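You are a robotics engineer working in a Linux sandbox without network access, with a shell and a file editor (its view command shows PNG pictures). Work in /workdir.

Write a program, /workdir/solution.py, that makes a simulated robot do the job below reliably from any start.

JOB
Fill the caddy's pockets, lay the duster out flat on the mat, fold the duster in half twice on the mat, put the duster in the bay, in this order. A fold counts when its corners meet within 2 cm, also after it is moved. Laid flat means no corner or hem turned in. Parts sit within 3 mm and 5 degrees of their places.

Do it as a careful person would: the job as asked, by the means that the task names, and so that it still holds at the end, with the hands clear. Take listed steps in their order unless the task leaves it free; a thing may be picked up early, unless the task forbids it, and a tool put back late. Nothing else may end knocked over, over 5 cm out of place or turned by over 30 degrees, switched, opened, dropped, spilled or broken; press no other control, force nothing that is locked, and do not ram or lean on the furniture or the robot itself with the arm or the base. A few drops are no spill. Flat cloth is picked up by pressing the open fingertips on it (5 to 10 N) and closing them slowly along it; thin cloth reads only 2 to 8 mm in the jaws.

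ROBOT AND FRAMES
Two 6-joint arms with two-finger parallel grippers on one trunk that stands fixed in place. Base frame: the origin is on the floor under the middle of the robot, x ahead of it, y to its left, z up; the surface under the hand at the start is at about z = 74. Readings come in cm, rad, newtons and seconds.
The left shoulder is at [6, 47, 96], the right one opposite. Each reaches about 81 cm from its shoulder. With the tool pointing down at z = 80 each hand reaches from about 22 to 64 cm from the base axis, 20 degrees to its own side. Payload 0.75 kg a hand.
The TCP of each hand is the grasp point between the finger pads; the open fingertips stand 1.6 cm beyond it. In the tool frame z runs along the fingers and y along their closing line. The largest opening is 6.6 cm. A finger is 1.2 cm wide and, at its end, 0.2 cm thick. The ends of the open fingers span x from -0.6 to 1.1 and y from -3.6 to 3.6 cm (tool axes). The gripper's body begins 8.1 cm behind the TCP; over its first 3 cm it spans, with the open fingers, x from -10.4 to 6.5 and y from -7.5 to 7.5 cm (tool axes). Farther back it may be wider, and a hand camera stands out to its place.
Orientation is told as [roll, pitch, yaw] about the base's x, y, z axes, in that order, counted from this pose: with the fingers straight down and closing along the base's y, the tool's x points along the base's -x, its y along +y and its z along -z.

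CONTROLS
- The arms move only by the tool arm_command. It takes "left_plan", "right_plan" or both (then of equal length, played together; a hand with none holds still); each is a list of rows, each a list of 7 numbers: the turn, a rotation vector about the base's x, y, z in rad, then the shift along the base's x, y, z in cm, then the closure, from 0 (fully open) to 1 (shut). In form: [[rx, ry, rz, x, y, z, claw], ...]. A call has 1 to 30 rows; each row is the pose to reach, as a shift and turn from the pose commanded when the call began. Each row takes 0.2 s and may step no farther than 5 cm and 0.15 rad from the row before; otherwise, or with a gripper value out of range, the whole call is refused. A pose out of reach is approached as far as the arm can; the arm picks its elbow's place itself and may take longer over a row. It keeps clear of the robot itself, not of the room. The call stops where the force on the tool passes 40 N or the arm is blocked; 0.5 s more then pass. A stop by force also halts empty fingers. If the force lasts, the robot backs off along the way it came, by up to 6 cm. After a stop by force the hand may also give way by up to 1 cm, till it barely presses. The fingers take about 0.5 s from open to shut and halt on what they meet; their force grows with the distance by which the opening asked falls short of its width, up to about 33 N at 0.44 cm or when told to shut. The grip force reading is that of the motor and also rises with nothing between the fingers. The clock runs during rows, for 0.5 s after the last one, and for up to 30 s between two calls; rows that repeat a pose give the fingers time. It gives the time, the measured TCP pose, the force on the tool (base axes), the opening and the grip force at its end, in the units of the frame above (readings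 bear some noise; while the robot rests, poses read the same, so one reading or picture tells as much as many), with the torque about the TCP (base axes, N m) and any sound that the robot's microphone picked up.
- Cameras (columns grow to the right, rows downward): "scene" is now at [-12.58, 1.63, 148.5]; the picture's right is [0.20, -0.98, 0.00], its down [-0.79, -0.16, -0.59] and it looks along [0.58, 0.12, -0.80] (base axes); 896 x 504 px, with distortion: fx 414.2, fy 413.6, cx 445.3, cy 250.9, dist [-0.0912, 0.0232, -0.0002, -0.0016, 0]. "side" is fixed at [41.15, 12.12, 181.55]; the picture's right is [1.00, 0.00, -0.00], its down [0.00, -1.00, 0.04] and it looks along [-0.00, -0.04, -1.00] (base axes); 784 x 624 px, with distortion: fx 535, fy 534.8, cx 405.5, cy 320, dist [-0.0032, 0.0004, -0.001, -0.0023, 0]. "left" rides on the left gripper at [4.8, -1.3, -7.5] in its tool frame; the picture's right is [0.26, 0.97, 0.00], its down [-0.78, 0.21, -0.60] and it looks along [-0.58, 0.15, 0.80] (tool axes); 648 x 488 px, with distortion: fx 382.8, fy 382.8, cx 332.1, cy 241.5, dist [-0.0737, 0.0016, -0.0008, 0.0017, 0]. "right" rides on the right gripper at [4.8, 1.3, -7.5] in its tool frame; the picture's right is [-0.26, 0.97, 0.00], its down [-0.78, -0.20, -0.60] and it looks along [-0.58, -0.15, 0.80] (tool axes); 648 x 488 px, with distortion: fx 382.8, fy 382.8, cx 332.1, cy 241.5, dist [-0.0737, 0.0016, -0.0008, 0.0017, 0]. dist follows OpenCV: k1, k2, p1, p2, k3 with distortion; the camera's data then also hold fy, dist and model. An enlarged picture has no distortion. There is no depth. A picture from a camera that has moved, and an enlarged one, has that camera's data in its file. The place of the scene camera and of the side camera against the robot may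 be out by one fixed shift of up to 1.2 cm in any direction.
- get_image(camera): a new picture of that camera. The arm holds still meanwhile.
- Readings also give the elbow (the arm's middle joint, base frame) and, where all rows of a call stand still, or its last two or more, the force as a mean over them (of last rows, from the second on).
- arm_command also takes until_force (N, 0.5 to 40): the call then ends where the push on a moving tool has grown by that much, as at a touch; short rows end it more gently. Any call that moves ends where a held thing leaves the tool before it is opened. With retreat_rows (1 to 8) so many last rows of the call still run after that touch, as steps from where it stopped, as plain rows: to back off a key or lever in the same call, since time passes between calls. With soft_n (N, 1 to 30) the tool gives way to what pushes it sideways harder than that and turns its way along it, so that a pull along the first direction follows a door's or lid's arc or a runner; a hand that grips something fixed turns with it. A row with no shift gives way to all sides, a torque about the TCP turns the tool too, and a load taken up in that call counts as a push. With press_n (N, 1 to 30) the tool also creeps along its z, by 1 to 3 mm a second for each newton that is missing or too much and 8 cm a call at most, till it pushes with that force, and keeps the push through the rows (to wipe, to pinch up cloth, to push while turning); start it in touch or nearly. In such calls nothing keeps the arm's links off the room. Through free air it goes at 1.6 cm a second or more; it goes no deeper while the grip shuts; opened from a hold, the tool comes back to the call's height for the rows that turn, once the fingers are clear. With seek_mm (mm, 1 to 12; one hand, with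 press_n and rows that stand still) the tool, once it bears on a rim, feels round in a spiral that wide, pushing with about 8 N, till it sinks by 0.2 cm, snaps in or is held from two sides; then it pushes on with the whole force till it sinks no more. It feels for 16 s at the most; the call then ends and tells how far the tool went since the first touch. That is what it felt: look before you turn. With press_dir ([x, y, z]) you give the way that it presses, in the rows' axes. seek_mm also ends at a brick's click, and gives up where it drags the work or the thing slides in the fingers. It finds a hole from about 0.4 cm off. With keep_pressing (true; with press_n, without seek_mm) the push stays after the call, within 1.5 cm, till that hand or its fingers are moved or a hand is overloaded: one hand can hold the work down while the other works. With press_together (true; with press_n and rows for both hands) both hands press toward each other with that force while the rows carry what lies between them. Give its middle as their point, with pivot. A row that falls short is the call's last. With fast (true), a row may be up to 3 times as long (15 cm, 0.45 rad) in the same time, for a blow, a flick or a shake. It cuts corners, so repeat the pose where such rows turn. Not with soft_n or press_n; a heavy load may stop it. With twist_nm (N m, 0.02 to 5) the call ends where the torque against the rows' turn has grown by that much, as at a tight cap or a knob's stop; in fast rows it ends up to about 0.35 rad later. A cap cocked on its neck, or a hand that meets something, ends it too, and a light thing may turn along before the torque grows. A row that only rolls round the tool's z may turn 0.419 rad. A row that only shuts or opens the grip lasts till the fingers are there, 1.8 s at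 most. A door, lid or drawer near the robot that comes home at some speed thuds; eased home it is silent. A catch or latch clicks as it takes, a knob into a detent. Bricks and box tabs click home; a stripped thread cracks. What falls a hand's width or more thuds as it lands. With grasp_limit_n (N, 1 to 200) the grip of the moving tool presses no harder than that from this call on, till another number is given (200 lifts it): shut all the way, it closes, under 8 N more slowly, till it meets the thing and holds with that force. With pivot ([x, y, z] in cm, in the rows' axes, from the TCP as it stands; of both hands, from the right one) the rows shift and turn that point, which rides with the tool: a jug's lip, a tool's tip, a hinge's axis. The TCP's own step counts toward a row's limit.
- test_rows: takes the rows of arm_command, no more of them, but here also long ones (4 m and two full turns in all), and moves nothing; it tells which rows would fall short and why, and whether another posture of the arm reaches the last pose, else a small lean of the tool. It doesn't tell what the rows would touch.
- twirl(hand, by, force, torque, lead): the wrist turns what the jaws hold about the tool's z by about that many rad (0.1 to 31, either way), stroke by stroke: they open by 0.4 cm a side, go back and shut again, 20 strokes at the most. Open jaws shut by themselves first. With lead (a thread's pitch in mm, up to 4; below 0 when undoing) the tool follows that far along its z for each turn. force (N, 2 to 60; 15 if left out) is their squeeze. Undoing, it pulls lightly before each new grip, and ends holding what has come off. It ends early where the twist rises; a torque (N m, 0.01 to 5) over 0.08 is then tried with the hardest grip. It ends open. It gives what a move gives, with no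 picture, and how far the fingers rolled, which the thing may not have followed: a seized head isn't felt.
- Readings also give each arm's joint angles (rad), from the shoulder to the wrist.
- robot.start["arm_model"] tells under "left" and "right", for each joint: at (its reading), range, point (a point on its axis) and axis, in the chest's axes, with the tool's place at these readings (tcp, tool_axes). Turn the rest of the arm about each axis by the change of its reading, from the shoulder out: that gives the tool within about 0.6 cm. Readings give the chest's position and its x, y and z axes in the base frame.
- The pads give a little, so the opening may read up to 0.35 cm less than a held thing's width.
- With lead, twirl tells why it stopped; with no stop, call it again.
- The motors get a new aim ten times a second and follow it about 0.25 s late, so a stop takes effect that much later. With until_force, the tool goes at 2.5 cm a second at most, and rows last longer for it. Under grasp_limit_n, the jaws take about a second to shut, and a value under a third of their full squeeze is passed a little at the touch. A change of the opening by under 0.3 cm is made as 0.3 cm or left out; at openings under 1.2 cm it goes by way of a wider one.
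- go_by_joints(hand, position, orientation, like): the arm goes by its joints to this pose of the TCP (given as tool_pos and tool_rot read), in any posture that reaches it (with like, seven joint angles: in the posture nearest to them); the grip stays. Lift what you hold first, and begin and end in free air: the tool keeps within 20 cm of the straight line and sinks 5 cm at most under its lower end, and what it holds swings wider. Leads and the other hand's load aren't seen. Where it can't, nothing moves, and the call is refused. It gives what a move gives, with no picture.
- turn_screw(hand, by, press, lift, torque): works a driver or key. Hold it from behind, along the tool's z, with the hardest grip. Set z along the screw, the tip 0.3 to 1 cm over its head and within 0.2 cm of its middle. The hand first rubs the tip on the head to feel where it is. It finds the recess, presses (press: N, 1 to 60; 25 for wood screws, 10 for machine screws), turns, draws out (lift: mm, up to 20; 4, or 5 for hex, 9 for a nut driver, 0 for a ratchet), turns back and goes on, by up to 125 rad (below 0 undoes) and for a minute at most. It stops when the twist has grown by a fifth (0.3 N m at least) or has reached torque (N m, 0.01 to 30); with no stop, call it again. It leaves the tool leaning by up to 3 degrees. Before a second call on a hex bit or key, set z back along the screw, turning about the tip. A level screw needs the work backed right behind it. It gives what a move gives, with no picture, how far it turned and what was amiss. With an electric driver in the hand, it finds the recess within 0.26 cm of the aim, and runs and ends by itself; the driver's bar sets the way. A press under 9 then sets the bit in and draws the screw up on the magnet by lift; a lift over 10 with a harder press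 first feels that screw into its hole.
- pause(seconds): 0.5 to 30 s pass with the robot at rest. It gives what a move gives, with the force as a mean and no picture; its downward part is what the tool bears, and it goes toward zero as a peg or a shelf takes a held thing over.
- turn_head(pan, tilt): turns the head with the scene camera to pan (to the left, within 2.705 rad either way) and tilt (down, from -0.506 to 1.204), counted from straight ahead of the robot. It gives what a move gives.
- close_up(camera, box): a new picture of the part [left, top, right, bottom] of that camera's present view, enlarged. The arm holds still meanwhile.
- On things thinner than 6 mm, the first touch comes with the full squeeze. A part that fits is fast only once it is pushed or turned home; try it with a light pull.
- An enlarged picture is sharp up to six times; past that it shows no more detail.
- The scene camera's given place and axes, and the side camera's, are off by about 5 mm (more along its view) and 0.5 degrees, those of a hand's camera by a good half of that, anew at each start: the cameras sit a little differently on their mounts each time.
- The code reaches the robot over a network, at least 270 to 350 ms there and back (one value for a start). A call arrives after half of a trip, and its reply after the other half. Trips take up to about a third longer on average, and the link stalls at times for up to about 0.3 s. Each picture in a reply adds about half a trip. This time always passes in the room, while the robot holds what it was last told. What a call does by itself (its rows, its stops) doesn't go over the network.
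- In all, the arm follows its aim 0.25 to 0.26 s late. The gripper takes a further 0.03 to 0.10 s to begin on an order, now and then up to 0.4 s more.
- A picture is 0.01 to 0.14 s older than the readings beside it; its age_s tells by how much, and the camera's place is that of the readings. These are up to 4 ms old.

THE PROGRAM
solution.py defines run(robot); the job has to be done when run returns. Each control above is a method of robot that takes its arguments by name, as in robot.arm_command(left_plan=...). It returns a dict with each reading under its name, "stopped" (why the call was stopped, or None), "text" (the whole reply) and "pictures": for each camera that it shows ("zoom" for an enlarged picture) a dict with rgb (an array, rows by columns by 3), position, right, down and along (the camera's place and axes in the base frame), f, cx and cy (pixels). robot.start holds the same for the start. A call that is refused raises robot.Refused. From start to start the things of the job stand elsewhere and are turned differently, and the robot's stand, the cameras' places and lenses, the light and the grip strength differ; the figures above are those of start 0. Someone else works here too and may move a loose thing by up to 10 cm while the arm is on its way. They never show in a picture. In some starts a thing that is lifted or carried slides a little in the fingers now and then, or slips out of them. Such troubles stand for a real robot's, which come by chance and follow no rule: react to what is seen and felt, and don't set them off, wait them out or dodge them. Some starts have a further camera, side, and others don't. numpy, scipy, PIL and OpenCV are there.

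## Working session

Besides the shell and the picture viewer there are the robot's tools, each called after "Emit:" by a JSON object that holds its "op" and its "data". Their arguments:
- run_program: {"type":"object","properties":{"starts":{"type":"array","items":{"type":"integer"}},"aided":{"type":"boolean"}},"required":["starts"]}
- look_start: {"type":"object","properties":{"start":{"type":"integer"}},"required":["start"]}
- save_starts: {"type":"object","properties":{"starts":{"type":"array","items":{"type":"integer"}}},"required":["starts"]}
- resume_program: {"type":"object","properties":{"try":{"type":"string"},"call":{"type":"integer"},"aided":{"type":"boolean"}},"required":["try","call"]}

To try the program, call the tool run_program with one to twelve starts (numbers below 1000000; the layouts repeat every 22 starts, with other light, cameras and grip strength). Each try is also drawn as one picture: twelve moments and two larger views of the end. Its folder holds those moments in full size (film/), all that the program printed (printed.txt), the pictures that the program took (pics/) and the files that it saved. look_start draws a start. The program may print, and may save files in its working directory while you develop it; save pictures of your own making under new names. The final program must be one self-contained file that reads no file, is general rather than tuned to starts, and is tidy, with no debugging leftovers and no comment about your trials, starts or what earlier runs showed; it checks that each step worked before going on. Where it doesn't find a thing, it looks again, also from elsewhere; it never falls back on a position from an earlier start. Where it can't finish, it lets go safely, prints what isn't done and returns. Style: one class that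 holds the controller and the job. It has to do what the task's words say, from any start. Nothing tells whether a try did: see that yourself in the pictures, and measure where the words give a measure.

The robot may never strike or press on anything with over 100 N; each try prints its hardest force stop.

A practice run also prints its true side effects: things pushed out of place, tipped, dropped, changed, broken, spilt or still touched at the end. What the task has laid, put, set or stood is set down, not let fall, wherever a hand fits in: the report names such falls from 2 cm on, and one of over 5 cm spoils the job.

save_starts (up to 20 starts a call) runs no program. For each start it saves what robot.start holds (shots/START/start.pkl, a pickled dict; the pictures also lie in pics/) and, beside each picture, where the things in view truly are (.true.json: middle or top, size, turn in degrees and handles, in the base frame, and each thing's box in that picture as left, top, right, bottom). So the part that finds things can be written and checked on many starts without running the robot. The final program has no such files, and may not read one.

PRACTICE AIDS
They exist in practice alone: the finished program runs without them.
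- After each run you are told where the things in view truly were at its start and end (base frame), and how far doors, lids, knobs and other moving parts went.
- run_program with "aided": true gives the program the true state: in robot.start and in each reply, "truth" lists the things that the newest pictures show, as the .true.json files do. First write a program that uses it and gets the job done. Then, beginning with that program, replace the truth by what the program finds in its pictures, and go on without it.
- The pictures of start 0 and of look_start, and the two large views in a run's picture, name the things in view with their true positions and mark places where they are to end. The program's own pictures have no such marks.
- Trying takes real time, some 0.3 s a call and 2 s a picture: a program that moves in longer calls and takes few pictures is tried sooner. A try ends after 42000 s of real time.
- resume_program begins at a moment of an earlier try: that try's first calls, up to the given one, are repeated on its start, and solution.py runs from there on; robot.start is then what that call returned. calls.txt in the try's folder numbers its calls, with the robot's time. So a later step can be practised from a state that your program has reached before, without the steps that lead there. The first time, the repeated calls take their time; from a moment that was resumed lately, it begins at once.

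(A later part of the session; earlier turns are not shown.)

```bash
cd /workdir; cat src/f_duster.py
```

```text
    # ------------------------------------------------------------ handling cloth

    def tip(self, hand):
        place, axes = self.pose(hand)
        return place + tip_offset(axes)

    def is_clear(self, place, axes, gap):
        """Whether the gripper keeps off the table, the robot's deck and the back of the bench."""
        points = body(place, axes, gap)
        x, height = points[:, 0], points[:, 2] - TABLE
        base = min(norm(points[:, :2] - arm.shoulder[:2]).min() for arm in self.arms.values())
        return not (np.any(height[16:] < 0.7) or np.any((x < 18.3) & (height < 9.5)) or base < 11.8
                    or np.any((x > self.mat.centre[0] + 22 + 0.3 * height) & (height < 28)))

    def stance(self, hand, spot, yaw, lean=0.0, gap=4.5, roll=0.0):
        """A pose with the fingertips at the spot, leaning as near to the given angle as can be."""
        for tried in sorted(np.arange(-0.5, 0.78, 0.06), key=lambda angle: abs(angle - lean)):
            pose = tip_pose(spot, turn(np.r_[roll * toward(yaw), 0]) @ tool_axes(yaw, tried))
            if (reaches(self.arms[hand], *pose) and self.is_clear(*pose, gap)
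                    and clearance(body(*pose, gap), self.blocks()) > 1.0):
                return pose
        return None

    def reaching(self, hand, spot, height, yaw, lean=0.0):
        """A pose with the fingertips at the spot: tilted and turned away from the shoulder as far as needed."""
        spot = at_height(spot, height)
        out = unit((spot - self.arms[hand].shoulder)[:2])
        twist = wrap(heading(out) - yaw)
        for short in np.arange(0, 30, 1.5):
            for tilt, share in sorted(product(np.arange(0, 1.2, 0.04), (0, 0.1, 0.25)), key=lambda c: c[0] + 3 * c[1]):
                axes = turn(tilt * np.r_[-across(out), 0]) @ tool_axes(yaw + share * twist, lean)
                pose = tip_pose(spot - np.r_[short * out, 0], axes)
                if reaches(self.arms[hand], *pose) and self.is_clear(*pose, 0.0):
                    return pose
        return self.goal(hand)

    def carry(self, paths, speed=14.0, **options):
        """Lead the fingertips through waypoints (spot, height, yaw, lean)."""
        return self.travel({hand: [self.reaching(hand, *point) for point in path] for hand, path in paths.items()},
                           speed=speed, **options)

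    def lay_down(self, paths, speed=14.0):
        """Carry the fingertips down through waypoints, making up on the way for how high they really are."""
        for points in zip(*paths.values()):
            poses = {hand: self.reaching(hand, *point) for hand, point in zip(paths, points)}
            self.travel({hand: [(place + (self.goal(hand)[0] - self.pose(hand)[0]) * UP, axes)]
                         for hand, (place, axes) in poses.items()}, speed=speed)

    def correct(self, poses, deeper=0.0):
        """Add what the tools lack of these poses to their command."""
        paths = {}
        for hand, (place, axes) in poses.items():
            now, goal = self.pose(hand), self.goal(hand)
            paths[hand] = [(goal[0] + place - now[0] - deeper * UP, axes @ now[1].T @ goal[1])]
        self.travel(paths, speed=6, rest=1)

    def come_down(self, poses, gap, clear=8.0):
        """Bring open fingers over these poses, and gently down into them."""
        paths = {}
        for hand, (place, axes) in poses.items():
            start = self.goal(hand)[0]
            paths[hand] = [(np.r_[start[:2], max(start[2], place[2] + clear)],), (place + clear * UP, axes, gap),
                           (place + 1.5 * UP,)]
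        self.travel(paths, rest=1)
        self.correct(poses, -0.6)
        self.correct(poses)

    def gather(self, hands, slide=np.zeros(3), **options):
        """Shut the fingers slowly along the cloth."""
        paths = {}
        for hand in hands:
            place, gap = self.goal(hand)[0], self.gap[hand]
            steps = [gap] * (4 if options else 1) + list(np.arange(gap - 0.65, 1.6, -0.65)) + [1.3, 0.55, 0.0]
            paths[hand] = [(place + slide * (1 - step / gap), None, step) for step in steps]
        self.travel(paths, **options)

    def holds_cloth(self, hand):
        return self.opening(hand) > 0.08

    def take_up(self, hands):
        """Raise a pinch a little, and grip anew where the fingers have jammed short of full force."""
        low = {hand: self.pose(hand)[0] for hand in hands}
        self.travel({hand: [(self.goal(hand)[0] + 2.8 * UP,)] for hand in hands}, speed=8, rest=1)
        for hand in hands:
            self.aim[hand][0][2] = self.reading(hand)[0][2] + 0.7
        for _ in range(3):
            weak = [hand for hand in hands if self.holds_cloth(hand) and self.state[hand + "_grasp_force"] < 12]
            if not weak:
                break
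            self.travel({hand: [(low[hand] + 0.3 * UP,), (), (None, None, 1.3), (None, None, 0.0), self.goal(hand)]
                         for hand in weak}, rest=1)

    def pinch(self, poses, gap=4.5, inward=None):
        """Press the open fingertips on the cloth and pinch it up. True if every hand has it.

        A hand that comes up empty tries again, a little nearer to the inward point if one is given.
        """
        empty = dict(poses)
        for _ in range(3):
            self.come_down(empty, gap)
            self.gather(empty, press_n=4, press_dir=[0, 0, -1])
            self.take_up(empty)
            empty = {hand: (place if inward is None else place + np.r_[1.2 * unit(inward - place[:2]), 0], axes)
                     for hand, (place, axes) in empty.items() if not self.holds_cloth(hand)}
            if not empty:
                break
        return all(map(self.holds_cloth, poses))

    def straddle(self, hand, pose, gap):
        """Shut the fingers on what stands up between them, without pressing on the cloth below."""
        self.come_down({hand: pose}, gap, 5.0)
        self.gather([hand])
        self.take_up([hand])

    def smooth_out(self, hands, sweep):
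        """Set a pinch down and open the fingers along the cloth, so that it lies flat again."""
        self.correct({hand: (self.pose(hand)[0] + (TABLE + 0.15 - self.tip(hand)[2]) * UP, self.pose(hand)[1])
                      for hand in hands}, 0.3)
        self.travel({hand: [(self.goal(hand)[0] + np.r_[sweep, 0], None, 4.5)] for hand in hands}, rows=4, rest=1)
        self.park(*hands)

    def let_go(self, hands, sweep=np.zeros(2)):
        """Open the fingers and draw them out of the cloth."""
        paths = {}
        for hand in hands:
            place = self.goal(hand)[0]
            paths[hand] = [(None, None, 2.2), (place + np.r_[sweep, 0.5], None, 3.2), (place + np.r_[1.3 * sweep, 7],)]
        self.travel(paths, speed=8)
        self.park(*hands)

    # ------------------------------------------------------------ opening the duster

    def see_duster(self):
        """The duster's outline from an enlarged picture, looking round for it if need be."""
        bench, region = square(self.mat.centre, [25, 62]), square(self.work_centre(False), [25, 30])
        for _ in range(3):
            duster = find_duster(self.scene(at_height(region, 0.0)), bench)
            if duster and duster.whole:
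                return duster
            duster = find_duster(self.scene(), bench)
            if duster:
                region = square(duster.centre, 27)
        return duster

    def work_centre(self, on_mat=True):
        """The place for the open duster that both arms reach best: wholly on the mat, or anywhere near it."""
        room = np.full(2, MAT_HALF - CLOTH / 2 - 1.5) if on_mat else np.array([5.5, 14.0])
        return np.clip([43.5, 0.0], self.mat.centre - room, self.mat.centre + room)

    def pinch_near(self, hand, duster, tip, yaw, lean, within):
        """The best pinch at an outline's tip with both fingertips well on the cloth, and its cost."""
        offsets = np.mgrid[-7:7.1:0.35, -7:7.1:0.35].reshape(2, -1).T
        middles = tip.spot + offsets[depth_in(duster.outline, tip.spot + offsets) > 1.2]
        parallax = np.clip(4 * tip.rough - 0.6, 0, 1.5) * unit(tip.spot - duster.view.place[:2])
        options = []
        for change in np.linspace(-within, within, 13):
            ends = square([0, 0], [1.05, 2.25], yaw + change)
            depth = depth_in(duster.outline, middles + np.vstack([ends, ends + parallax])[:, None]).min(0)
            costs = norm(middles - tip.spot) + 6 * np.maximum(0.7 - depth, 0)
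            if len(costs):
                options.append((costs.min() + 1.2 * abs(change), middles[costs.argmin()], yaw + change))
        for cost, middle, facing in sorted(options, key=lambda option: option[0]):
            pose = self.stance(hand, at_height(middle, 0.3), facing, lean)
            if pose:
                return Bag(pose=pose, cost=cost, yaw=facing)
        return None

    def pinch_pair(self, duster, tips):
        """Pinches for both hands at two tips of the outline, facing one another, or None."""
        line = np.pi / 2 + wrap(heading(tips[LEFT].spot - tips[RIGHT].spot) - np.pi / 2)
        if abs(line - np.pi / 2) > 1.9:
            return None
        for lean in (0.3, 0.7):
            grips = {hand: self.pinch_near(hand, duster, tips[hand], line - np.pi * (hand == LEFT), lean, 1.5)
                     for hand in SIDE}
            if not all(grips.values()):
                return None
            if cdist(*(body(*grip.pose, 4.5) for grip in grips.values())).min() > 3:
                return grips
        return None

    def best_pair(self, duster, tips, whim):
        """The best two-handed pass that the arms can make, or None. With some whim it isn't always the same."""
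        pairs = [(pair_merit(duster, a, b) + whim * self.dice.random(), a, b)
                 for a, b in permutations(tips, 2) if norm(a.spot - b.spot) > 14]
        best = None
        for merit, a, b in sorted(pairs, key=lambda pair: -pair[0])[:24]:
            grips = self.pinch_pair(duster, {LEFT: a, RIGHT: b}) if best is None or merit > best.merit else None
            if grips:
                merit -= 0.02 * sum(max(grip.cost - 3.5, 0) for grip in grips.values())
                if best is None or merit > best.merit:
                    best = Bag(merit=merit, grips=grips, way=np.sign((duster.centre - a.spot) @ across(a.spot - b.spot)))
        return best

    def best_single(self, duster, tips):
        """The tip that is most likely a corner, as a hand and its pinch."""
        for tip in sorted(tips, key=lambda tip: -tip.odds - 0.02 * norm(tip.spot - duster.centre)):
            for hand in SIDE:
                grip = self.pinch_near(hand, duster, tip, heading(tip.spot - self.arms[hand].shoulder[:2]), 0.0, 1.5)
                if grip:
                    return hand, grip
        return None

    def apart(self, lines):
        """Waypoints for both hands at the ends of level lines (centre, width, height, and heading if not along y)."""
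        paths = {hand: [] for hand in SIDE}
        for (centre, width, height, *line), hand in product(lines, SIDE):
            line, lean = line[0] if line else np.pi / 2, float(np.interp(width, [12, 22], [0.75, 0.3]))
            paths[hand].append((centre + SIDE[hand] * width / 2 * toward(line), height, line - np.pi * (hand == LEFT), lean))
        return paths

    def hand_span(self):
        return float(norm(self.tip(LEFT) - self.tip(RIGHT)))

    def hang_between(self, centre, width, height, **options):
        """Lift what both hands hold, and swing it square to the robot."""
        left, right = self.tip(LEFT)[:2], self.tip(RIGHT)[:2]
        start, twist = (left + right) / 2, wrap(heading(left - right) - np.pi / 2)
        self.carry(self.apart([(start + part ** 2 * (centre - start), width, part * height,
                                np.pi / 2 + twist * (1 - part ** 2)) for part in np.linspace(0.25, 1, 4)]), **options)

    def pull_taut(self, centre, width, height):
        """Draw the hands apart till the cloth holds them back."""
        while width < 42 and width - self.hand_span() < 1.7 and all(map(self.holds_cloth, SIDE)):
            width += 2.0
            self.carry(self.apart([(centre, width, height)]), rest=1)
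        return self.hand_span() + 0.8

    def spread(self, way, on_mat):
        """Hang the duster between both hands and lay it down, moving this way along x."""
        centre, width, way = self.work_centre(False), self.hand_span() + 0.8, np.array([way, 0])
        self.hang_between(centre - 8 * way, width, 30.0)
        width = self.pull_taut(centre - 8 * way, width, 30.0)
        end, top = self.work_centre(on_mat) + (CLOTH / 2 - 4.8) * way, 27.0 if on_mat else 29.0
        end[1] = max(end[1], self.mat.centre[1] - 27 + width / 2)
        self.carry(self.apart([(end - (top + 3) * way, width, top)]), rest=3)
        self.lay_down(self.apart([(end - back * way, width, height) for back, height in ((16, 14), (4, 3.2), (0, 1.0))]))
        self.smooth_out(SIDE, 2.6 * way)
        self.laid = [end + [0, side * width / 2] for side in (1, -1)]

    def trail(self, duster, hand, grip):
        """Hang the duster from one pinch, so that it untwists, and trail it across the bench."""
        if not self.pinch({hand: grip.pose}, inward=duster.centre):
            self.park(hand)
            return
        start, end = self.work_centre(False) + {LEFT: [[1, -16], [-6, 22]], RIGHT: [[11, 14], [-10, -12]]}[hand]
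        yaw = heading(start - self.arms[hand].shoulder[:2])
        self.carry({hand: [(self.tip(hand), 15.0, grip.yaw), ((self.tip(hand)[:2] + start) / 2, 36.0, yaw),
                           (start, 36.0, yaw)]}, speed=16)
        self.lay_down({hand: [(start + part * (end - start), height, yaw)
                              for part, height in ((0.5, 19.0), (0.9, 4.5), (1.0, 1.5))]})
        self.smooth_out([hand], 1.5 * unit(end - start))
        self.laid = [end, end]

    def turn_out(self, duster, shape, corner):
        """Grip a corner that stands up by its faces and turn the duster over, which bends it straight."""
        out = toward(shape.yaw + (corner + 0.5) * np.pi / 2)
        spot = square(shape.centre, shape.size / 2, shape.yaw)[corner] - 2.3 * out
        hems = [(hand, other, Bag(spot=shape.corners[(corner + step) % 4], rough=0.0))
                for hand, other in permutations(SIDE) for step in (1, -1)]
        for hand, other, mate in sorted(hems, key=lambda hem: SIDE[hem[0]] * (hem[2].spot - spot)[1])[:3]:
            facing = heading(mate.spot - spot)
            pose = self.stance(hand, at_height(spot, 0.75), facing + wrap(heading(across(out)) - facing, np.pi), 0.3, 5.5)
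            grip = self.pinch_near(other, duster, mate, facing + np.pi, 0.3, 0.5)
            if pose and grip:
                self.straddle(hand, pose, 5.5)
                self.pinch({other: grip.pose}, inward=duster.centre)
                self.spread(np.sign(SIDE[hand] * (shape.centre - spot) @ across(mate.spot - spot)), False)
                return True
        return False

    def open_further(self, duster, shape, stuck):
        """One pass toward a flat duster: between both hands if they can take it, else from one."""
        corner, tips = turned_in(shape), outline_tips(duster, self.laid)
        self.handled["turned in"] += corner is not None
        if corner is not None and self.handled["turned in"] % 3 != 1 and self.turn_out(duster, shape, corner):
            return
        afresh = self.laid is None or (stuck % 4 == 3 and duster.area < 0.7 * CLOTH ** 2)
        plan = None if afresh else self.best_pair(duster, tips, 0.1 * min(stuck, 3))
        single = None if plan else self.best_single(duster, tips)
        if single:
            self.trail(duster, *single)
        elif plan and not self.pinch({hand: grip.pose for hand, grip in plan.grips.items()}, inward=duster.centre):
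            self.smooth_out(SIDE, [0, 0])
        elif plan:
            self.spread(plan.way if corner is None else -plan.way, corner is None and duster.area > 0.8 * CLOTH ** 2)

    def lay_flat(self):
        """Open the duster pass by pass till it lies flat on the mat. The pinches for its first fold, or None."""
        largest, stuck = 0.0, 0
        while self.handled["passes"] < MOST_PASSES:
            self.handled["passes"] += 1
            duster = self.see_duster()
            if duster is None:
                return None
            shape = fit_rectangle(duster.outline)
            poses = self.first_fold_pinches(shape)
            if poses:
                return poses
            largest, stuck = (duster.area, 0) if duster.area > largest + 20 else (largest, stuck + 1)
            self.open_further(duster, shape, stuck)
        return None

    # ------------------------------------------------------------ folding

    def is_on_mat(self, shape):
        return bool(np.abs((shape.corners - self.mat.centre) @ about_z(self.mat.yaw)[:2, :2]).max() < MAT_HALF + 0.3)

    def first_fold_pinches(self, shape):
        """Pinches at both ends of the flat duster's middle line, or None if it doesn't lie right."""
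        if not (has_shape(shape, CLOTH, CLOTH, 1.0) and self.is_on_mat(shape) and abs(shape.yaw) < 0.35):
            return None
        far_left, near_left, near_right, far_right = shape.corners
        ends = {}
        for hand, far, near in ((LEFT, far_left, near_left), (RIGHT, far_right, near_right)):
            slack = np.clip(CLOTH - 0.2 - norm(far - near), 0, 1) * np.sign(self.laid[0][0] - shape.centre[0])
            ends[hand] = (far + near) / 2 + (0.2 + slack / 2) * unit(far - near)
        line = heading(ends[LEFT] - ends[RIGHT])
        poses = {hand: self.stance(hand, at_height(ends[hand] - 2.2 * SIDE[hand] * toward(line), 0.3),
                                   line - np.pi * (hand == LEFT), 0.3) for hand in SIDE}
        return poses if all(poses.values()) else None

    def fold_lengthwise(self, poses):
        """Hang the duster from its middle line and lay it down with the crease toward the robot."""
        if not self.pinch(poses):
            self.smooth_out(SIDE, [0, 0])
            return
        width = self.hand_span() + 0.8
        end = np.array([np.clip(42, *(self.mat.centre[0] + np.array([-8, 8]))) - 6.0, self.work_centre()[1]])
        self.hang_between(end + [16, 0], width, 15.5, speed=10, rest=3)
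        self.lay_down(self.apart([(end + [back, 0], width, height) for back, height in ((12, 12), (2, 3), (0, 1))]), 10)
        self.let_go(SIDE, np.array([-3.0, 0]))
        self.laid = [end + [0, side * width / 2] for side in (1, -1)]

    def fold_across(self, shape):
        """Fold the strip in half toward the caddy.

        A pinch takes only the upper layer, except at the crease. So a ridge is raised there first;
        it runs across both layers, and the fingers then close on it at the strip's middle.
        """
        hand = LEFT if shape.centre[1] > 5 else RIGHT
        out = toward(shape.yaw)
        middle = shape.centre + 0.4 * across(out)
        crease = self.stance(hand, at_height(middle - (shape.size[0] / 2 - 1.7) * out, 0.3), shape.yaw, gap=6.5)
        ridge = self.stance(hand, at_height(middle, 0.45), shape.yaw)
        if not (crease and ridge and self.pinch({hand: crease}, 6.5)):
            self.park(hand)
            return
        self.travel({hand: [(crease[0] + 4 * UP,), (crease[0] + 0.3 * UP,), (None, None, 2.0), (crease[0] + 6 * UP,)]}, speed=7)
        self.straddle(hand, ridge, 4.5)
        if self.opening(hand) < 0.34:
            self.smooth_out([hand], [0, 0])
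            return
        end = np.array([middle[0], self.work_centre()[1] - 12])
        self.carry({hand: [(middle, 11.0, shape.yaw), (end + [0, 15], 15.5, 0.0)]}, speed=10, rest=3)
        self.lay_down({hand: [(end + [0, back], height, 0.0) for back, height in ((11, 12), (2, 3.5), (0, 1.2))]}, 10)
        self.let_go([hand], np.array([0, -3.0]))
        self.laid = [end + [side * CLOTH / 4, 0] for side in (1, -1)]

    def see_shape(self):
        duster = self.see_duster()
        return duster and fit_rectangle(duster.outline)

    def fold_twice(self):
        """Lay the duster flat and fold it, beginning anew where a fold goes wrong. The packet's shape, or None."""
        for poses in iter(self.lay_flat, None):
            self.fold_lengthwise(poses)
            shape = self.see_shape()
            for _ in range(3):
                if not (shape and is_strip(shape) and self.is_on_mat(shape)):
                    break
                self.fold_across(shape)
                shape = self.see_shape()
                if shape and is_packet(shape) and self.is_on_mat(shape):
                    return shape
        return None

    # ------------------------------------------------------------ stowing

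    def bay_centre(self):
        return placed(self.caddy, [BAY_MIDDLE, 0, 0])[:2]

    def scoop(self, shape):
        """Grip all layers of the packet at its last crease: one finger slides under it as the two close."""
        inward = across(toward(shape.yaw))
        spot = shape.centre - (shape.size[1] / 2 - 1.45) * inward - 0.4 * toward(shape.yaw)
        pose = self.stance(RIGHT, at_height(spot, 0.25), shape.yaw, roll=0.11)
        if pose is None:
            return False
        self.come_down({RIGHT: pose}, 4.5)
        self.correct({RIGHT: pose}, 0.5)
        self.gather([RIGHT], np.r_[2.25 * inward, 0])
        self.take_up([RIGHT])
        if self.opening(RIGHT) < 0.34:
            self.smooth_out([RIGHT], [0, 0])
            return False
        return True

    def lay_in_bay(self, shape):
        """Lead the packet low over the bench, so that its layers keep together, and into the bay."""
        bay, yaw, start = self.bay_centre(), heading(self.caddy[1][:, 0]), self.tip(RIGHT)[:2]
        left = across(toward(yaw))
        self.carry({RIGHT: [(start + [0.2 * (bay[0] - start[0]), -3], 4.0, shape.yaw),
                            ([bay[0], max(start[1] - 12, bay[1] + 20)], 6.0, yaw),
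                            (bay + 16 * left, 7.0, yaw), (bay + 5 * left, 7.0, yaw)]}, speed=10)
        self.lay_down({RIGHT: [(bay - 2 * left, 5.0, yaw), (bay - 5.5 * left, 2.0, yaw)]}, 8)
        self.let_go([RIGHT], -left)

    def is_stowed(self):
        """Whether the hand's camera shows the folded duster lying within the bay."""
        bay, yaw = self.bay_centre(), heading(self.caddy[1][:, 0])
        self.move(RIGHT, *self.viewpoint(RIGHT, bay), FULL_GAP, speed=22, rest=3)
        duster = find_duster(self.glance(RIGHT), square(bay + toward(yaw), BAY_HALF + 2, yaw), FLOOR + 0.8)
        self.park(RIGHT)
        if duster is None:
            return False
        shape = fit_rectangle(duster.outline)
        over = (np.abs((duster.outline - bay) @ about_z(yaw)[:2, :2]) - BAY_HALF).max()
        self.note(f"BAY {shape.centre - bay} {shape.size} {shape.blunt} {shape.stray:.2f} over {over:.2f}")
        return over < 0.5 and has_shape(shape, CLOTH / 2, CLOTH / 2, 2.0)

    def stow(self, shape):
        """Put the packet in the bay, taking it up again while it stays folded. True once it lies there."""
        for _ in range(4):
            if self.locate_caddy() and self.scoop(shape):
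                self.lay_in_bay(shape)
                if self.is_stowed():
                    return True
            shape = self.see_shape()
            if not (shape and is_packet(shape)):
                break
        return False

    # ------------------------------------------------------------ the whole job

    def prepare(self):
        """Level the scene camera and calibrate both arms on the mat."""
        self.park(LEFT, RIGHT)
        if not self.find_table():
            return False
        for hand in (RIGHT, LEFT):
            calibrated = self.calibrate(hand)
            self.park(hand)
            if not calibrated:
                return False
        return True

    def work(self):
        """Do the steps in their order, and tell what is left undone."""
        if not self.prepare():
            return ["all of the job: the mat wasn't seen well enough"]
        undone_steps = [] if self.fill_caddy() else ["filling the caddy's pockets"]
        if self.caddy is None:
            return ["all of the job: the caddy wasn't found"]
        for packet in iter(self.fold_twice, None):
            if self.stow(packet):
                return undone_steps
        return undone_steps + ["laying the duster flat, folding it and putting it in the bay"]
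```

```bash
cd /workdir; cat dev/x4.py
```

```text
from x3 import *
def level(v): return np.r_[v,0.]
class X4(X3):
    limit=3700; flip=False; empties=0
    # ---- poses for held cloth
    def tilted(s,hand,spot,base):
        out=unit((spot-s.arms[hand].shoulder)[:2])
        for short in np.arange(0,30,1.5):
            for tilt,slew in sorted(product(np.arange(0,.9,.04),(0,.08,.16,.24,.32)),key=lambda c:c[0]+1.5*c[1]):
                pose=tip_pose(spot-level(short*out),about_z(SIDE[hand]*slew)@turn(tilt*level(-across(out)))@base)
                if reaches(s.arms[hand],*pose,twist=2.7) and s.is_clear(*pose,0.):
                    if tilt>.2 or short or slew: s.note('    tilted',hand,tilt,slew,short)
                    return pose
        s.note('    NOPOSE',hand,spot); return s.goal(hand)
    def held_axes(s,hand,line,roll):
        g=s.grips[hand]; return turn(-roll*level(toward(line)))@turn(getattr(g,'splay',0)*level(across(toward(line))))@tool_axes(line+g.turn,g.lean)
    def lowest(s,line,roll):
        return max([1.]+[1.3-body(*tip_pose(np.zeros(3),s.held_axes(h,line,roll)),2.)[16:,2].min() for h in s.grips if roll>.3])
    def held(s,centre,height,line,roll=0.):
        height=max(height,s.lowest(line,roll))
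        return {h:s.tilted(h,at_height(centre+g.along*toward(line),height),s.held_axes(h,line,roll)) for h,g in s.grips.items()}
    def lead(s,frames,speed=10,**o):
        P=[s.held(*f) for f in frames]; return s.travel({h:[p[h] for p in P] for h in s.grips},speed=speed,**o)
    def lower(s,frames,speed=10):
        for f in frames:
            s.travel({h:[(p+(s.goal(h)[0]-s.pose(h)[0])*UP,R)] for h,(p,R) in s.held(*f).items()},speed=speed)
    def lay(s,end,line,roll,run=19):
        way=across(toward(line))
        s.lower([(end-b*run/19*way,z,line,roll*k) for b,z,k in((14,11.8,.3),(8,9.5,.45),(2,4.5,1),(0,3.2,1),(0,1.,1))[:4 if s.lowest(line,roll)>3 else 5]])
        s.note('  laid',*[f"{h[0]} {s.tip(h)} z={s.pose(h)[1][:,2]} o={s.opening(h)}" for h in s.grips])
    def unhand(s,line,roll):
        way=across(toward(line))
        if roll<.3: return s.release(list(s.grips),way,'h')
        back=level(np.sin(roll)*way)+np.cos(roll)*UP
        s.travel({h:[(None,None,1.6),(s.goal(h)[0]+3.8*back,),(s.goal(h)[0]+4*back+5*UP,)] for h in s.grips},speed=8); s.park(*s.grips)
    def snap(s,c,r=15,z=2.): s.scene(box(c,r,z))
    # ---- measuring
    def err4(s,tag,tail):
        C=s.corners(); b=s.bottom; F=np.stack([level(tail),level(across(tail)),UP],1); o=C[s.far[b]]
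        s.note('ERR',tag,'max %.1f'%norm(C[:,None]-C[None]).max(),'top %.1f'%(s.truth['duster']['top_z']-74),'| in-bot',(C[s.near[b]]-o)@F,'| in-top',(C[s.near[1-b]]-o)@F,'| top',(C[s.far[1-b]]-o)@F)
    # ---- flat
    def ear(s,q):
        if s.laid is None or q.skew>.3: return None
        away=cdist(q.corners,np.linspace(*s.laid,20)).min(1)>15; k=int((q.blunt*away).argmax())
        full=any(away[n%4] and abs(q.sides[min(n,k)%4]-CLOTH)<1.2 for n in(k-1,k+1))
        return k if away[k] and full and q.sides.min()>22 and 1.25<q.blunt[k]<3.2 and q.bow<1.6 else None
    def bend_back(s,q,k):
        K=q.corners; inward=unit(unit(K[k-1]-K[k])+unit(K[(k+1)%4]-K[k])); b=q.blunt[k]; C=s.corners(); c=C[norm(C[:,:2]-K[k]).argmin()]
        s.note('EAR b %.1f'%b,'true s %.1f side %.1f z %.1f'%((c[:2]-K[k])@inward,(c[:2]-K[k])@across(inward),c[2]-74)); spot=K[k]+1.9*inward; opts=[]
        for h,side in product(SIDE,(1,-1)):
            yaw=heading(side*across(inward)); pose=s.stance(h,at_height(spot,.35),yaw,0.,5.); rel=abs(wrap(yaw-heading(spot-s.arms[h].shoulder[:2])))
            if pose and rel<2.2: opts.append((rel+3*abs(pose[1][2,0])+.05*norm(spot+12*inward-s.arms[h].shoulder[:2]),h,yaw,pose))
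        if not opts: s.note('no ear pose'); return False
        _,h,yaw,pose=min(opts,key=lambda o:o[0]); s.come_down({h:pose},5.,5.); s.glance(h); s.gather([h]); s.take_up([h])
        if not s.holds_cloth(h): s.park(h); s.empties+=1; return False
        at=lambda t,z:s.tilted(h,at_height(spot+t*inward,z),pose[1])
        s.travel({h:[at(2,6),at(8,6),at(12,2)]},speed=12); s.steer(h,at(13,.7),speed=6); s.snap(spot+6*inward,12)
        s.travel({h:[at(9,5),at(3,4.5),at(-.5,2)]},speed=12); s.steer(h,at(-.5,.8),speed=6); s.let_go([h],-1.5*inward); return True
    def step(s,duster,q):
        k=s.ear(q); s.flip=False
        if k is not None and s.ironed<2:
            s.ironed+=1; n=s.empties
            if s.bend_back(q,k): return
            if s.empties>n: s.ironed=2; return
        s.flip=k is not None and s.empties>=2; s.ironed=0
        if s.flip: s.note('FLIP'); s.empties=0
        s.open_further(duster,None,s.stuck)
    def open_further(s,duster,shape,stuck):
        tips=outline_tips(duster,s.laid); s.hem=None
        plan=None if s.laid is None or (stuck%4==3 and duster.area<.7*CLOTH**2) else s.best_pair(duster,tips,.1*min(stuck,3))
        if not plan: return s.trail(duster,*s.best_single(duster,tips))
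        s.v='0'
        if s.hem:
            v=s.lands[s.handled['fin']%len(s.lands)]; s.handled['fin']+=1
            poses={h:s.stance(h,at_height(e.corner+{'K':2.7,'M':3.3}[v]*e.along+.9*e.inward,.3),heading(SIDE[h]*across(e.along)),0.,4.2) for h,e in zip(SIDE,s.hem)}
            if all(poses.values()):
                s.v=v; s.slides={h:level(2.*e.along) for h,e in zip(SIDE,s.hem)}
                s.come_down(poses,4.2); s.gather2(poses,press_n=4,press_dir=[0,0,-1]); s.take_up(poses)
                if all(map(s.holds_cloth,SIDE)): s.flat_hands=True; s.spread(plan.way,True); s.flat_hands=False
                else: s.note('MISSED'); s.smooth_out(SIDE,[0,0])
                return
        if not s.pinch({h:g.pose for h,g in plan.grips.items()},inward=duster.centre): return s.smooth_out(SIDE,[0,0])
        s.spread(plan.way,bool(s.hem))
    def spread(s,way,on_mat):
        v=s.v; way=-way if s.flip else way; s.note('SPREAD',way,on_mat,v)
        centre,width,way=s.work_centre(),s.hand_span()+.8,np.array([way,0])
        s.hang_between(centre-8*way,width,30.); width=s.pull_taut(centre-8*way,width,30.)
        end=centre+(CLOTH/2-(4.8 if v=='0' else 1.2))*way
        s.carry(s.apart([(end-31*way,width,28.)]),rest=3)
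        pts=((16,14,0),(4,3.2,0),(0,1.,0)) if v=='0' else ((17,15,0),(5,5,0),(0,1.,0)) if v=='K' else ((17,15,0),(5,5,0),(0,1.,2.4))
        s.lay_down(s.apart([(end-b*way,width-w,h) for b,h,w in pts]))
        if v=='0': s.smooth_out(SIDE,2.6*way)
        else:
            s.correct({h:(s.pose(h)[0]+(TABLE+.15-s.tip(h)[2])*UP,s.pose(h)[1]) for h in SIDE},.3)
            s.travel({h:[(s.goal(h)[0]+level(.8*way+[0,2.*SIDE[h]]),None,4.5)] for h in SIDE},rows=4,rest=1)
            if v=='M': s.travel({h:[(s.goal(h)[0]+level([0,1.5*SIDE[h]]),)] for h in SIDE},speed=6,rest=1)
            s.park(*SIDE)
        s.laid=[end+[0,side*width/2] for side in(1,-1)]
    # ---- fold 1
    def fold_lengthwise(s,poses):
        rolls=s.f1[s.handled['f1']%len(s.f1)]; s.handled['f1']+=1; s.note('FOLD1',rolls); C0=s.corners()
        o=np.argsort(-C0[:,0]); s.far=sorted(o[:2],key=lambda k:-C0[k,1]); s.near=sorted(o[2:],key=lambda k:-C0[k,1])
        if not s.pinch(poses): s.smooth_out(SIDE,[0,0]); return
        width=s.hand_span()+.8; mid=(s.tip(L)+s.tip(R_))[:2]/2; line=np.pi/2
        s.grips={h:Bag(along=SIDE[h]*width/2,turn=-np.pi*(h==L),lean=.2) for h in SIDE}
        end=np.array([38. if max(rolls)>1 else 36.,np.clip(9*np.sign(s.mat.centre[1]),s.mat.centre[1]-3.5,s.mat.centre[1]+3.5)])
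        s.lead([(mid,8,heading(s.tip(L)-s.tip(R_))),(mid,14,line)])
        for i,roll in enumerate(rolls):
            if i: s.lead([(end+[4,0],10,line,.4*rolls[i-1])])
            s.lead([(end+[19,0],15.5,line,.25*roll)],rest=3); s.lay(end,line,roll); s.snap(end+[7,0],19); s.err1('held1 %.2f'%roll)
        s.unhand(line,roll); s.laid=[end+[0,side*width/2] for side in(1,-1)]
    def nudge(s,kind):
        C=s.corners(); poses={}; drags={}; s.note('NUDGE',kind)
        for h,a,b in zip(SIDE,s.far,s.near):
            drags[h]=(C[b]-C[a])*[1,1,0]+[-.3,0,0]; spot=np.array([min(C[a,0],C[b,0])-kind,SIDE[h]*(min(SIDE[h]*C[[a,b],1])-2.)])
            poses[h]=s.stance(h,at_height(spot,.6),heading(spot-s.arms[h].shoulder[:2]),.1,1.)
        if not all(poses.values()): s.note('no nudge'); return
        s.come_down(poses,1.); p={h:s.tip(h) for h in SIDE}
        s.travel({h:[(),(),(),(s.goal(h)[0]+drags[h]+.5*unit(drags[h]),)] for h in SIDE},speed=3,rest=2,press_n=1.5,press_dir=[0,0,-1])
        s.note('  dragged',*[s.tip(h)-p[h] for h in SIDE]); s.snap(C.mean(0),19); s.err1('nudging'); s.park(*SIDE)
    # ---- fold 2
    def cross_pinches(s,shape,kind,lift):
        out=toward(shape.yaw); far,near=(L,R_) if shape.centre[1]>0 else (R_,L)
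        a=shape.centre-(shape.size[0]/2-.6)*out; short=14.65-np.sqrt(14.65**2-lift**2)
        b=shape.centre+(shape.size[0]/2-(1.3 if kind=='S' else 1.7+short))*out
        for dy,la,lb in product((0,.15,.3),(.62,.75),(.1,) if kind=='S' else(0.,-.12,-.24)):
            A=s.stance(near,at_height(a,.3),shape.yaw-SIDE[near]*dy,la,6.5)
            B=s.stance(far,at_height(b,.25),shape.yaw-SIDE[far]*np.pi/2,lb,4.5,-.11*SIDE[far]) if kind=='S' else s.stance(far,at_height(b,.3 if kind=='P' else .5),shape.yaw,lb,6.5)
            if A and B and min(cdist(body(A[0]+dz*UP,A[1],6.5),body(*B,6.5)).min() for dz in np.linspace(lift-8,lift+1,7))>2.:
                return Bag(near=near,far=far,A=A,B=B,width=norm(b-a)+short,line=shape.yaw+np.pi*(far==R_),out=out)
    def fold_across(s,shape):
        kind,lift,rolls=s.f2[s.handled['f2']%len(s.f2)]; s.handled['f2']+=1; s.note('FOLD2',kind,lift,rolls); rolls=(0,.75) if kind=='S' else rolls
        p=s.cross_pinches(shape,kind,lift)
        if not p: s.note('no cross pose'); return False
        near,far=p.near,p.far; s.bottom=0 if far==L else 1
        s.travel({far:[(p.B[0]+[2,20*SIDE[far],9],p.B[1],6.5)]})
        if not s.pinch({near:p.A},6.5,shape.centre): s.park(L,R_); return False
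        if kind=='S':
            s.come_down({far:p.B},4.5); s.correct({far:p.B},.5); s.gather([far],level(-2.25*p.out))
        else:
            s.steer(near,(p.A[0]+lift*UP,p.A[1]),speed=8); s.glance(far); s.snap(shape.centre,17); C=s.corners()
            s.note('  tent lower %.1f upper %.1f'%(norm(np.diff(C[s.near],axis=0))[0],norm(np.diff(C[s.far],axis=0))[0]),'hem x',C[:,0]-s.tip(near)[0])
            s.come_down({far:p.B},6.5); s.glance(far); s.gather([far],**(dict(press_n=3,press_dir=[0,0,-1]) if kind=='P' else {}))
        s.take_up([far]); s.glance(far)
        if not s.holds_cloth(far): s.smooth_out(SIDE,[0,0]); return False
        s.grips={}
        for h,(_,R) in((near,p.A),(far,p.B)):
            s.grips[h]=Bag(along=SIDE[h]*(p.width+1.)/2,turn=heading(-across(R[:2,1]))-p.line,lean=np.arcsin(-R[2,0]))
        mid=(s.tip(L)+s.tip(R_))[:2]/2; line=np.pi/2; end=np.array([39.,np.clip(7.,s.mat.centre[1]-9,s.mat.centre[1]+9)]); top=end+[19,0]
        s.lead([(mid,9,p.line),(mid,15.5,p.line)],rest=1); s.snap(mid,15,8); s.err4('hang',np.array([0,-SIDE[far]])); s.note('  span %.1f of %.1f'%(s.hand_span(),p.width))
        s.grips[near].lean=.42; s.grips[near].turn=-np.pi*(near==L)
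        if kind=='S': s.grips[far].splay=.25*SIDE[far]
        else: s.grips[far].lean=min(s.grips[far].lean,-.15)
        P=s.held(top,15.5,line); s.note('  gap',cdist(body(*P[L],0.),body(*P[R_],0.)).min())
        s.lead([(mid+k**2*(top-mid),15.5,p.line+k*(line-p.line),.25*k*rolls[0]) for k in(.25,.5,.75)],speed=14)
        for i,roll in enumerate(rolls):
            if i: s.lead([(end+[4,0],10,line,.4*rolls[i-1])])
            s.lead([(top,15.5,line,.25*roll)],rest=3); s.lay(end,line,roll); s.snap(end+[7,0]); s.err4('held2 %.2f'%roll,np.array([1,0]))
            if s.spread_of()>8: break
        s.unhand(line,roll); s.laid=[end+[0,side*CLOTH/4] for side in(1,-1)]; return True
    # ---- stow
    def stow_test(s,shape):
        kind,rolls=s.st[s.handled['st']%len(s.st)]; s.handled['st']+=1; s.note('STOW',kind,rolls); h=R_
        yaw=shape.yaw-(0 if kind=='side' else np.pi/2); inward=across(toward(yaw)); half=shape.size[int(kind=='side')]/2
        pose=s.stance(h,at_height(shape.centre-(half-1.45)*inward,.25),yaw,roll=.11)
        if not pose: s.note('no scoop pose'); return
        s.come_down({h:pose},4.5); s.correct({h:pose},.5); s.gather([h],level(2.25*inward)); s.take_up([h])
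        tail=toward(shape.yaw); s.snap(shape.centre); s.err4('scooped',tail)
        if not s.holds_cloth(h): return s.park(h)
        s.grips={h:Bag(along=0.,turn=np.pi,lean=np.arcsin(-pose[1][2,0]))}; p=s.tip(h)[:2]; line=yaw+np.pi
        end=np.array([p[0]+(4 if kind!='arc' else 1),max(p[1]-24,s.mat.centre[1]-20)])
        if kind=='side': s.lead([(p+[0,-3],4,line),(end+[0,7],7,np.pi)])
        elif kind=='arc': s.lead([(p+[-2,-2],4,line+.2),(p+[-3,-7],6,line+.8),(end+[-1,7],7,np.pi-.1)])
        else: s.lead([(p+[2,0],9,line),(p+[4,0],15.5,line+.4),(end+[0,19],15.5,np.pi)],rest=2)
        if kind!='side': tail=np.array([0,1.])
        s.grips[h].lean=0.
        if kind=='hang': s.lay(end,np.pi,rolls[0])
        else: s.lower([(end+[0,3.5],5,np.pi,rolls[0]),(end,1.5,np.pi,rolls[0])],8)
        s.snap(end+[0,7]); s.err4('held3 %.2f'%rolls[0],tail)
        for roll in rolls[1:]:
            s.lower([(end+[0,1],6,np.pi,roll),(end+[0,-2],1.5,np.pi,roll)],8); s.snap(end+[0,5]); s.err4('held3 %.2f'%roll,tail)
        s.unhand(np.pi,rolls[-1]); s.laid=[end+[side*CLOTH/4,0] for side in(1,-1)]; s.see_shape(); s.err4('moved',tail)
    def cycle(s):
        while not s.late():
            duster=s.see_duster(); q=fit_quad(duster.outline); poses=s.flat_pinches(q)
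            if not poses:
                s.largest,s.stuck=(duster.area,0) if duster.area>s.largest+20 else (s.largest,s.stuck+1)
                s.step(duster,q); continue
            s.largest=s.stuck=s.empties=s.ironed=0
            s.fold_lengthwise(poses); shape=s.see_shape(); E=s.err1('fold1')
            if .7<max(map(norm,E))<4.5:
                s.nudge(s.nudges[s.handled['nu']%2]); s.handled['nu']+=1; shape=s.see_shape(); E=s.err1('nudged')
            if max(map(norm,E))>3.2 or not s.fold_across(shape): continue
            shape=s.see_shape(); s.err4('fold2',np.array([1,0]))
            if s.spread_of()<5 and shape.size.max()<19: s.stow_test(shape)
        s.see_duster()
T5,T8,P5,S0=('T',5),('T',8),('P',5),('S',0)
RA,RB,RC=(0,1.1),(.8,1.1),(1.1,.8)
V={7:(T8,P5),9:(T5,T8),10:(T8,P5),11:(P5,T8),13:(S0,T5),14:(T5,S0),16:(T8,T5),19:(P5,S0),6:(T8,S0),8:(P5,T5),12:(S0,T8),15:(T5,P5)}
def config(j,n):
    i=list(V).index(n); j.lands=['KM','MK'][i%2]; j.f1=[[(1.1,),(.85,)],[(.85,),(1.1,)],[(0,1.1),(.85,)]][i%3]; j.plan={}; j.largest=j.stuck=0
    j.f2=[(*v,[RA,RB,RC][(i+k)%3]) for k,v in enumerate(V[n])]; j.nudges=[[2.5,5],[5,2.5]][i//2%2]
    j.st=[[('arc',(0,.8)),('side',(0,.8)),('hang',(.8,))][(i//2+k)%3] for k in range(3)]
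def main(j):
    config(j,start_no()); setup(j); j.cycle()
```

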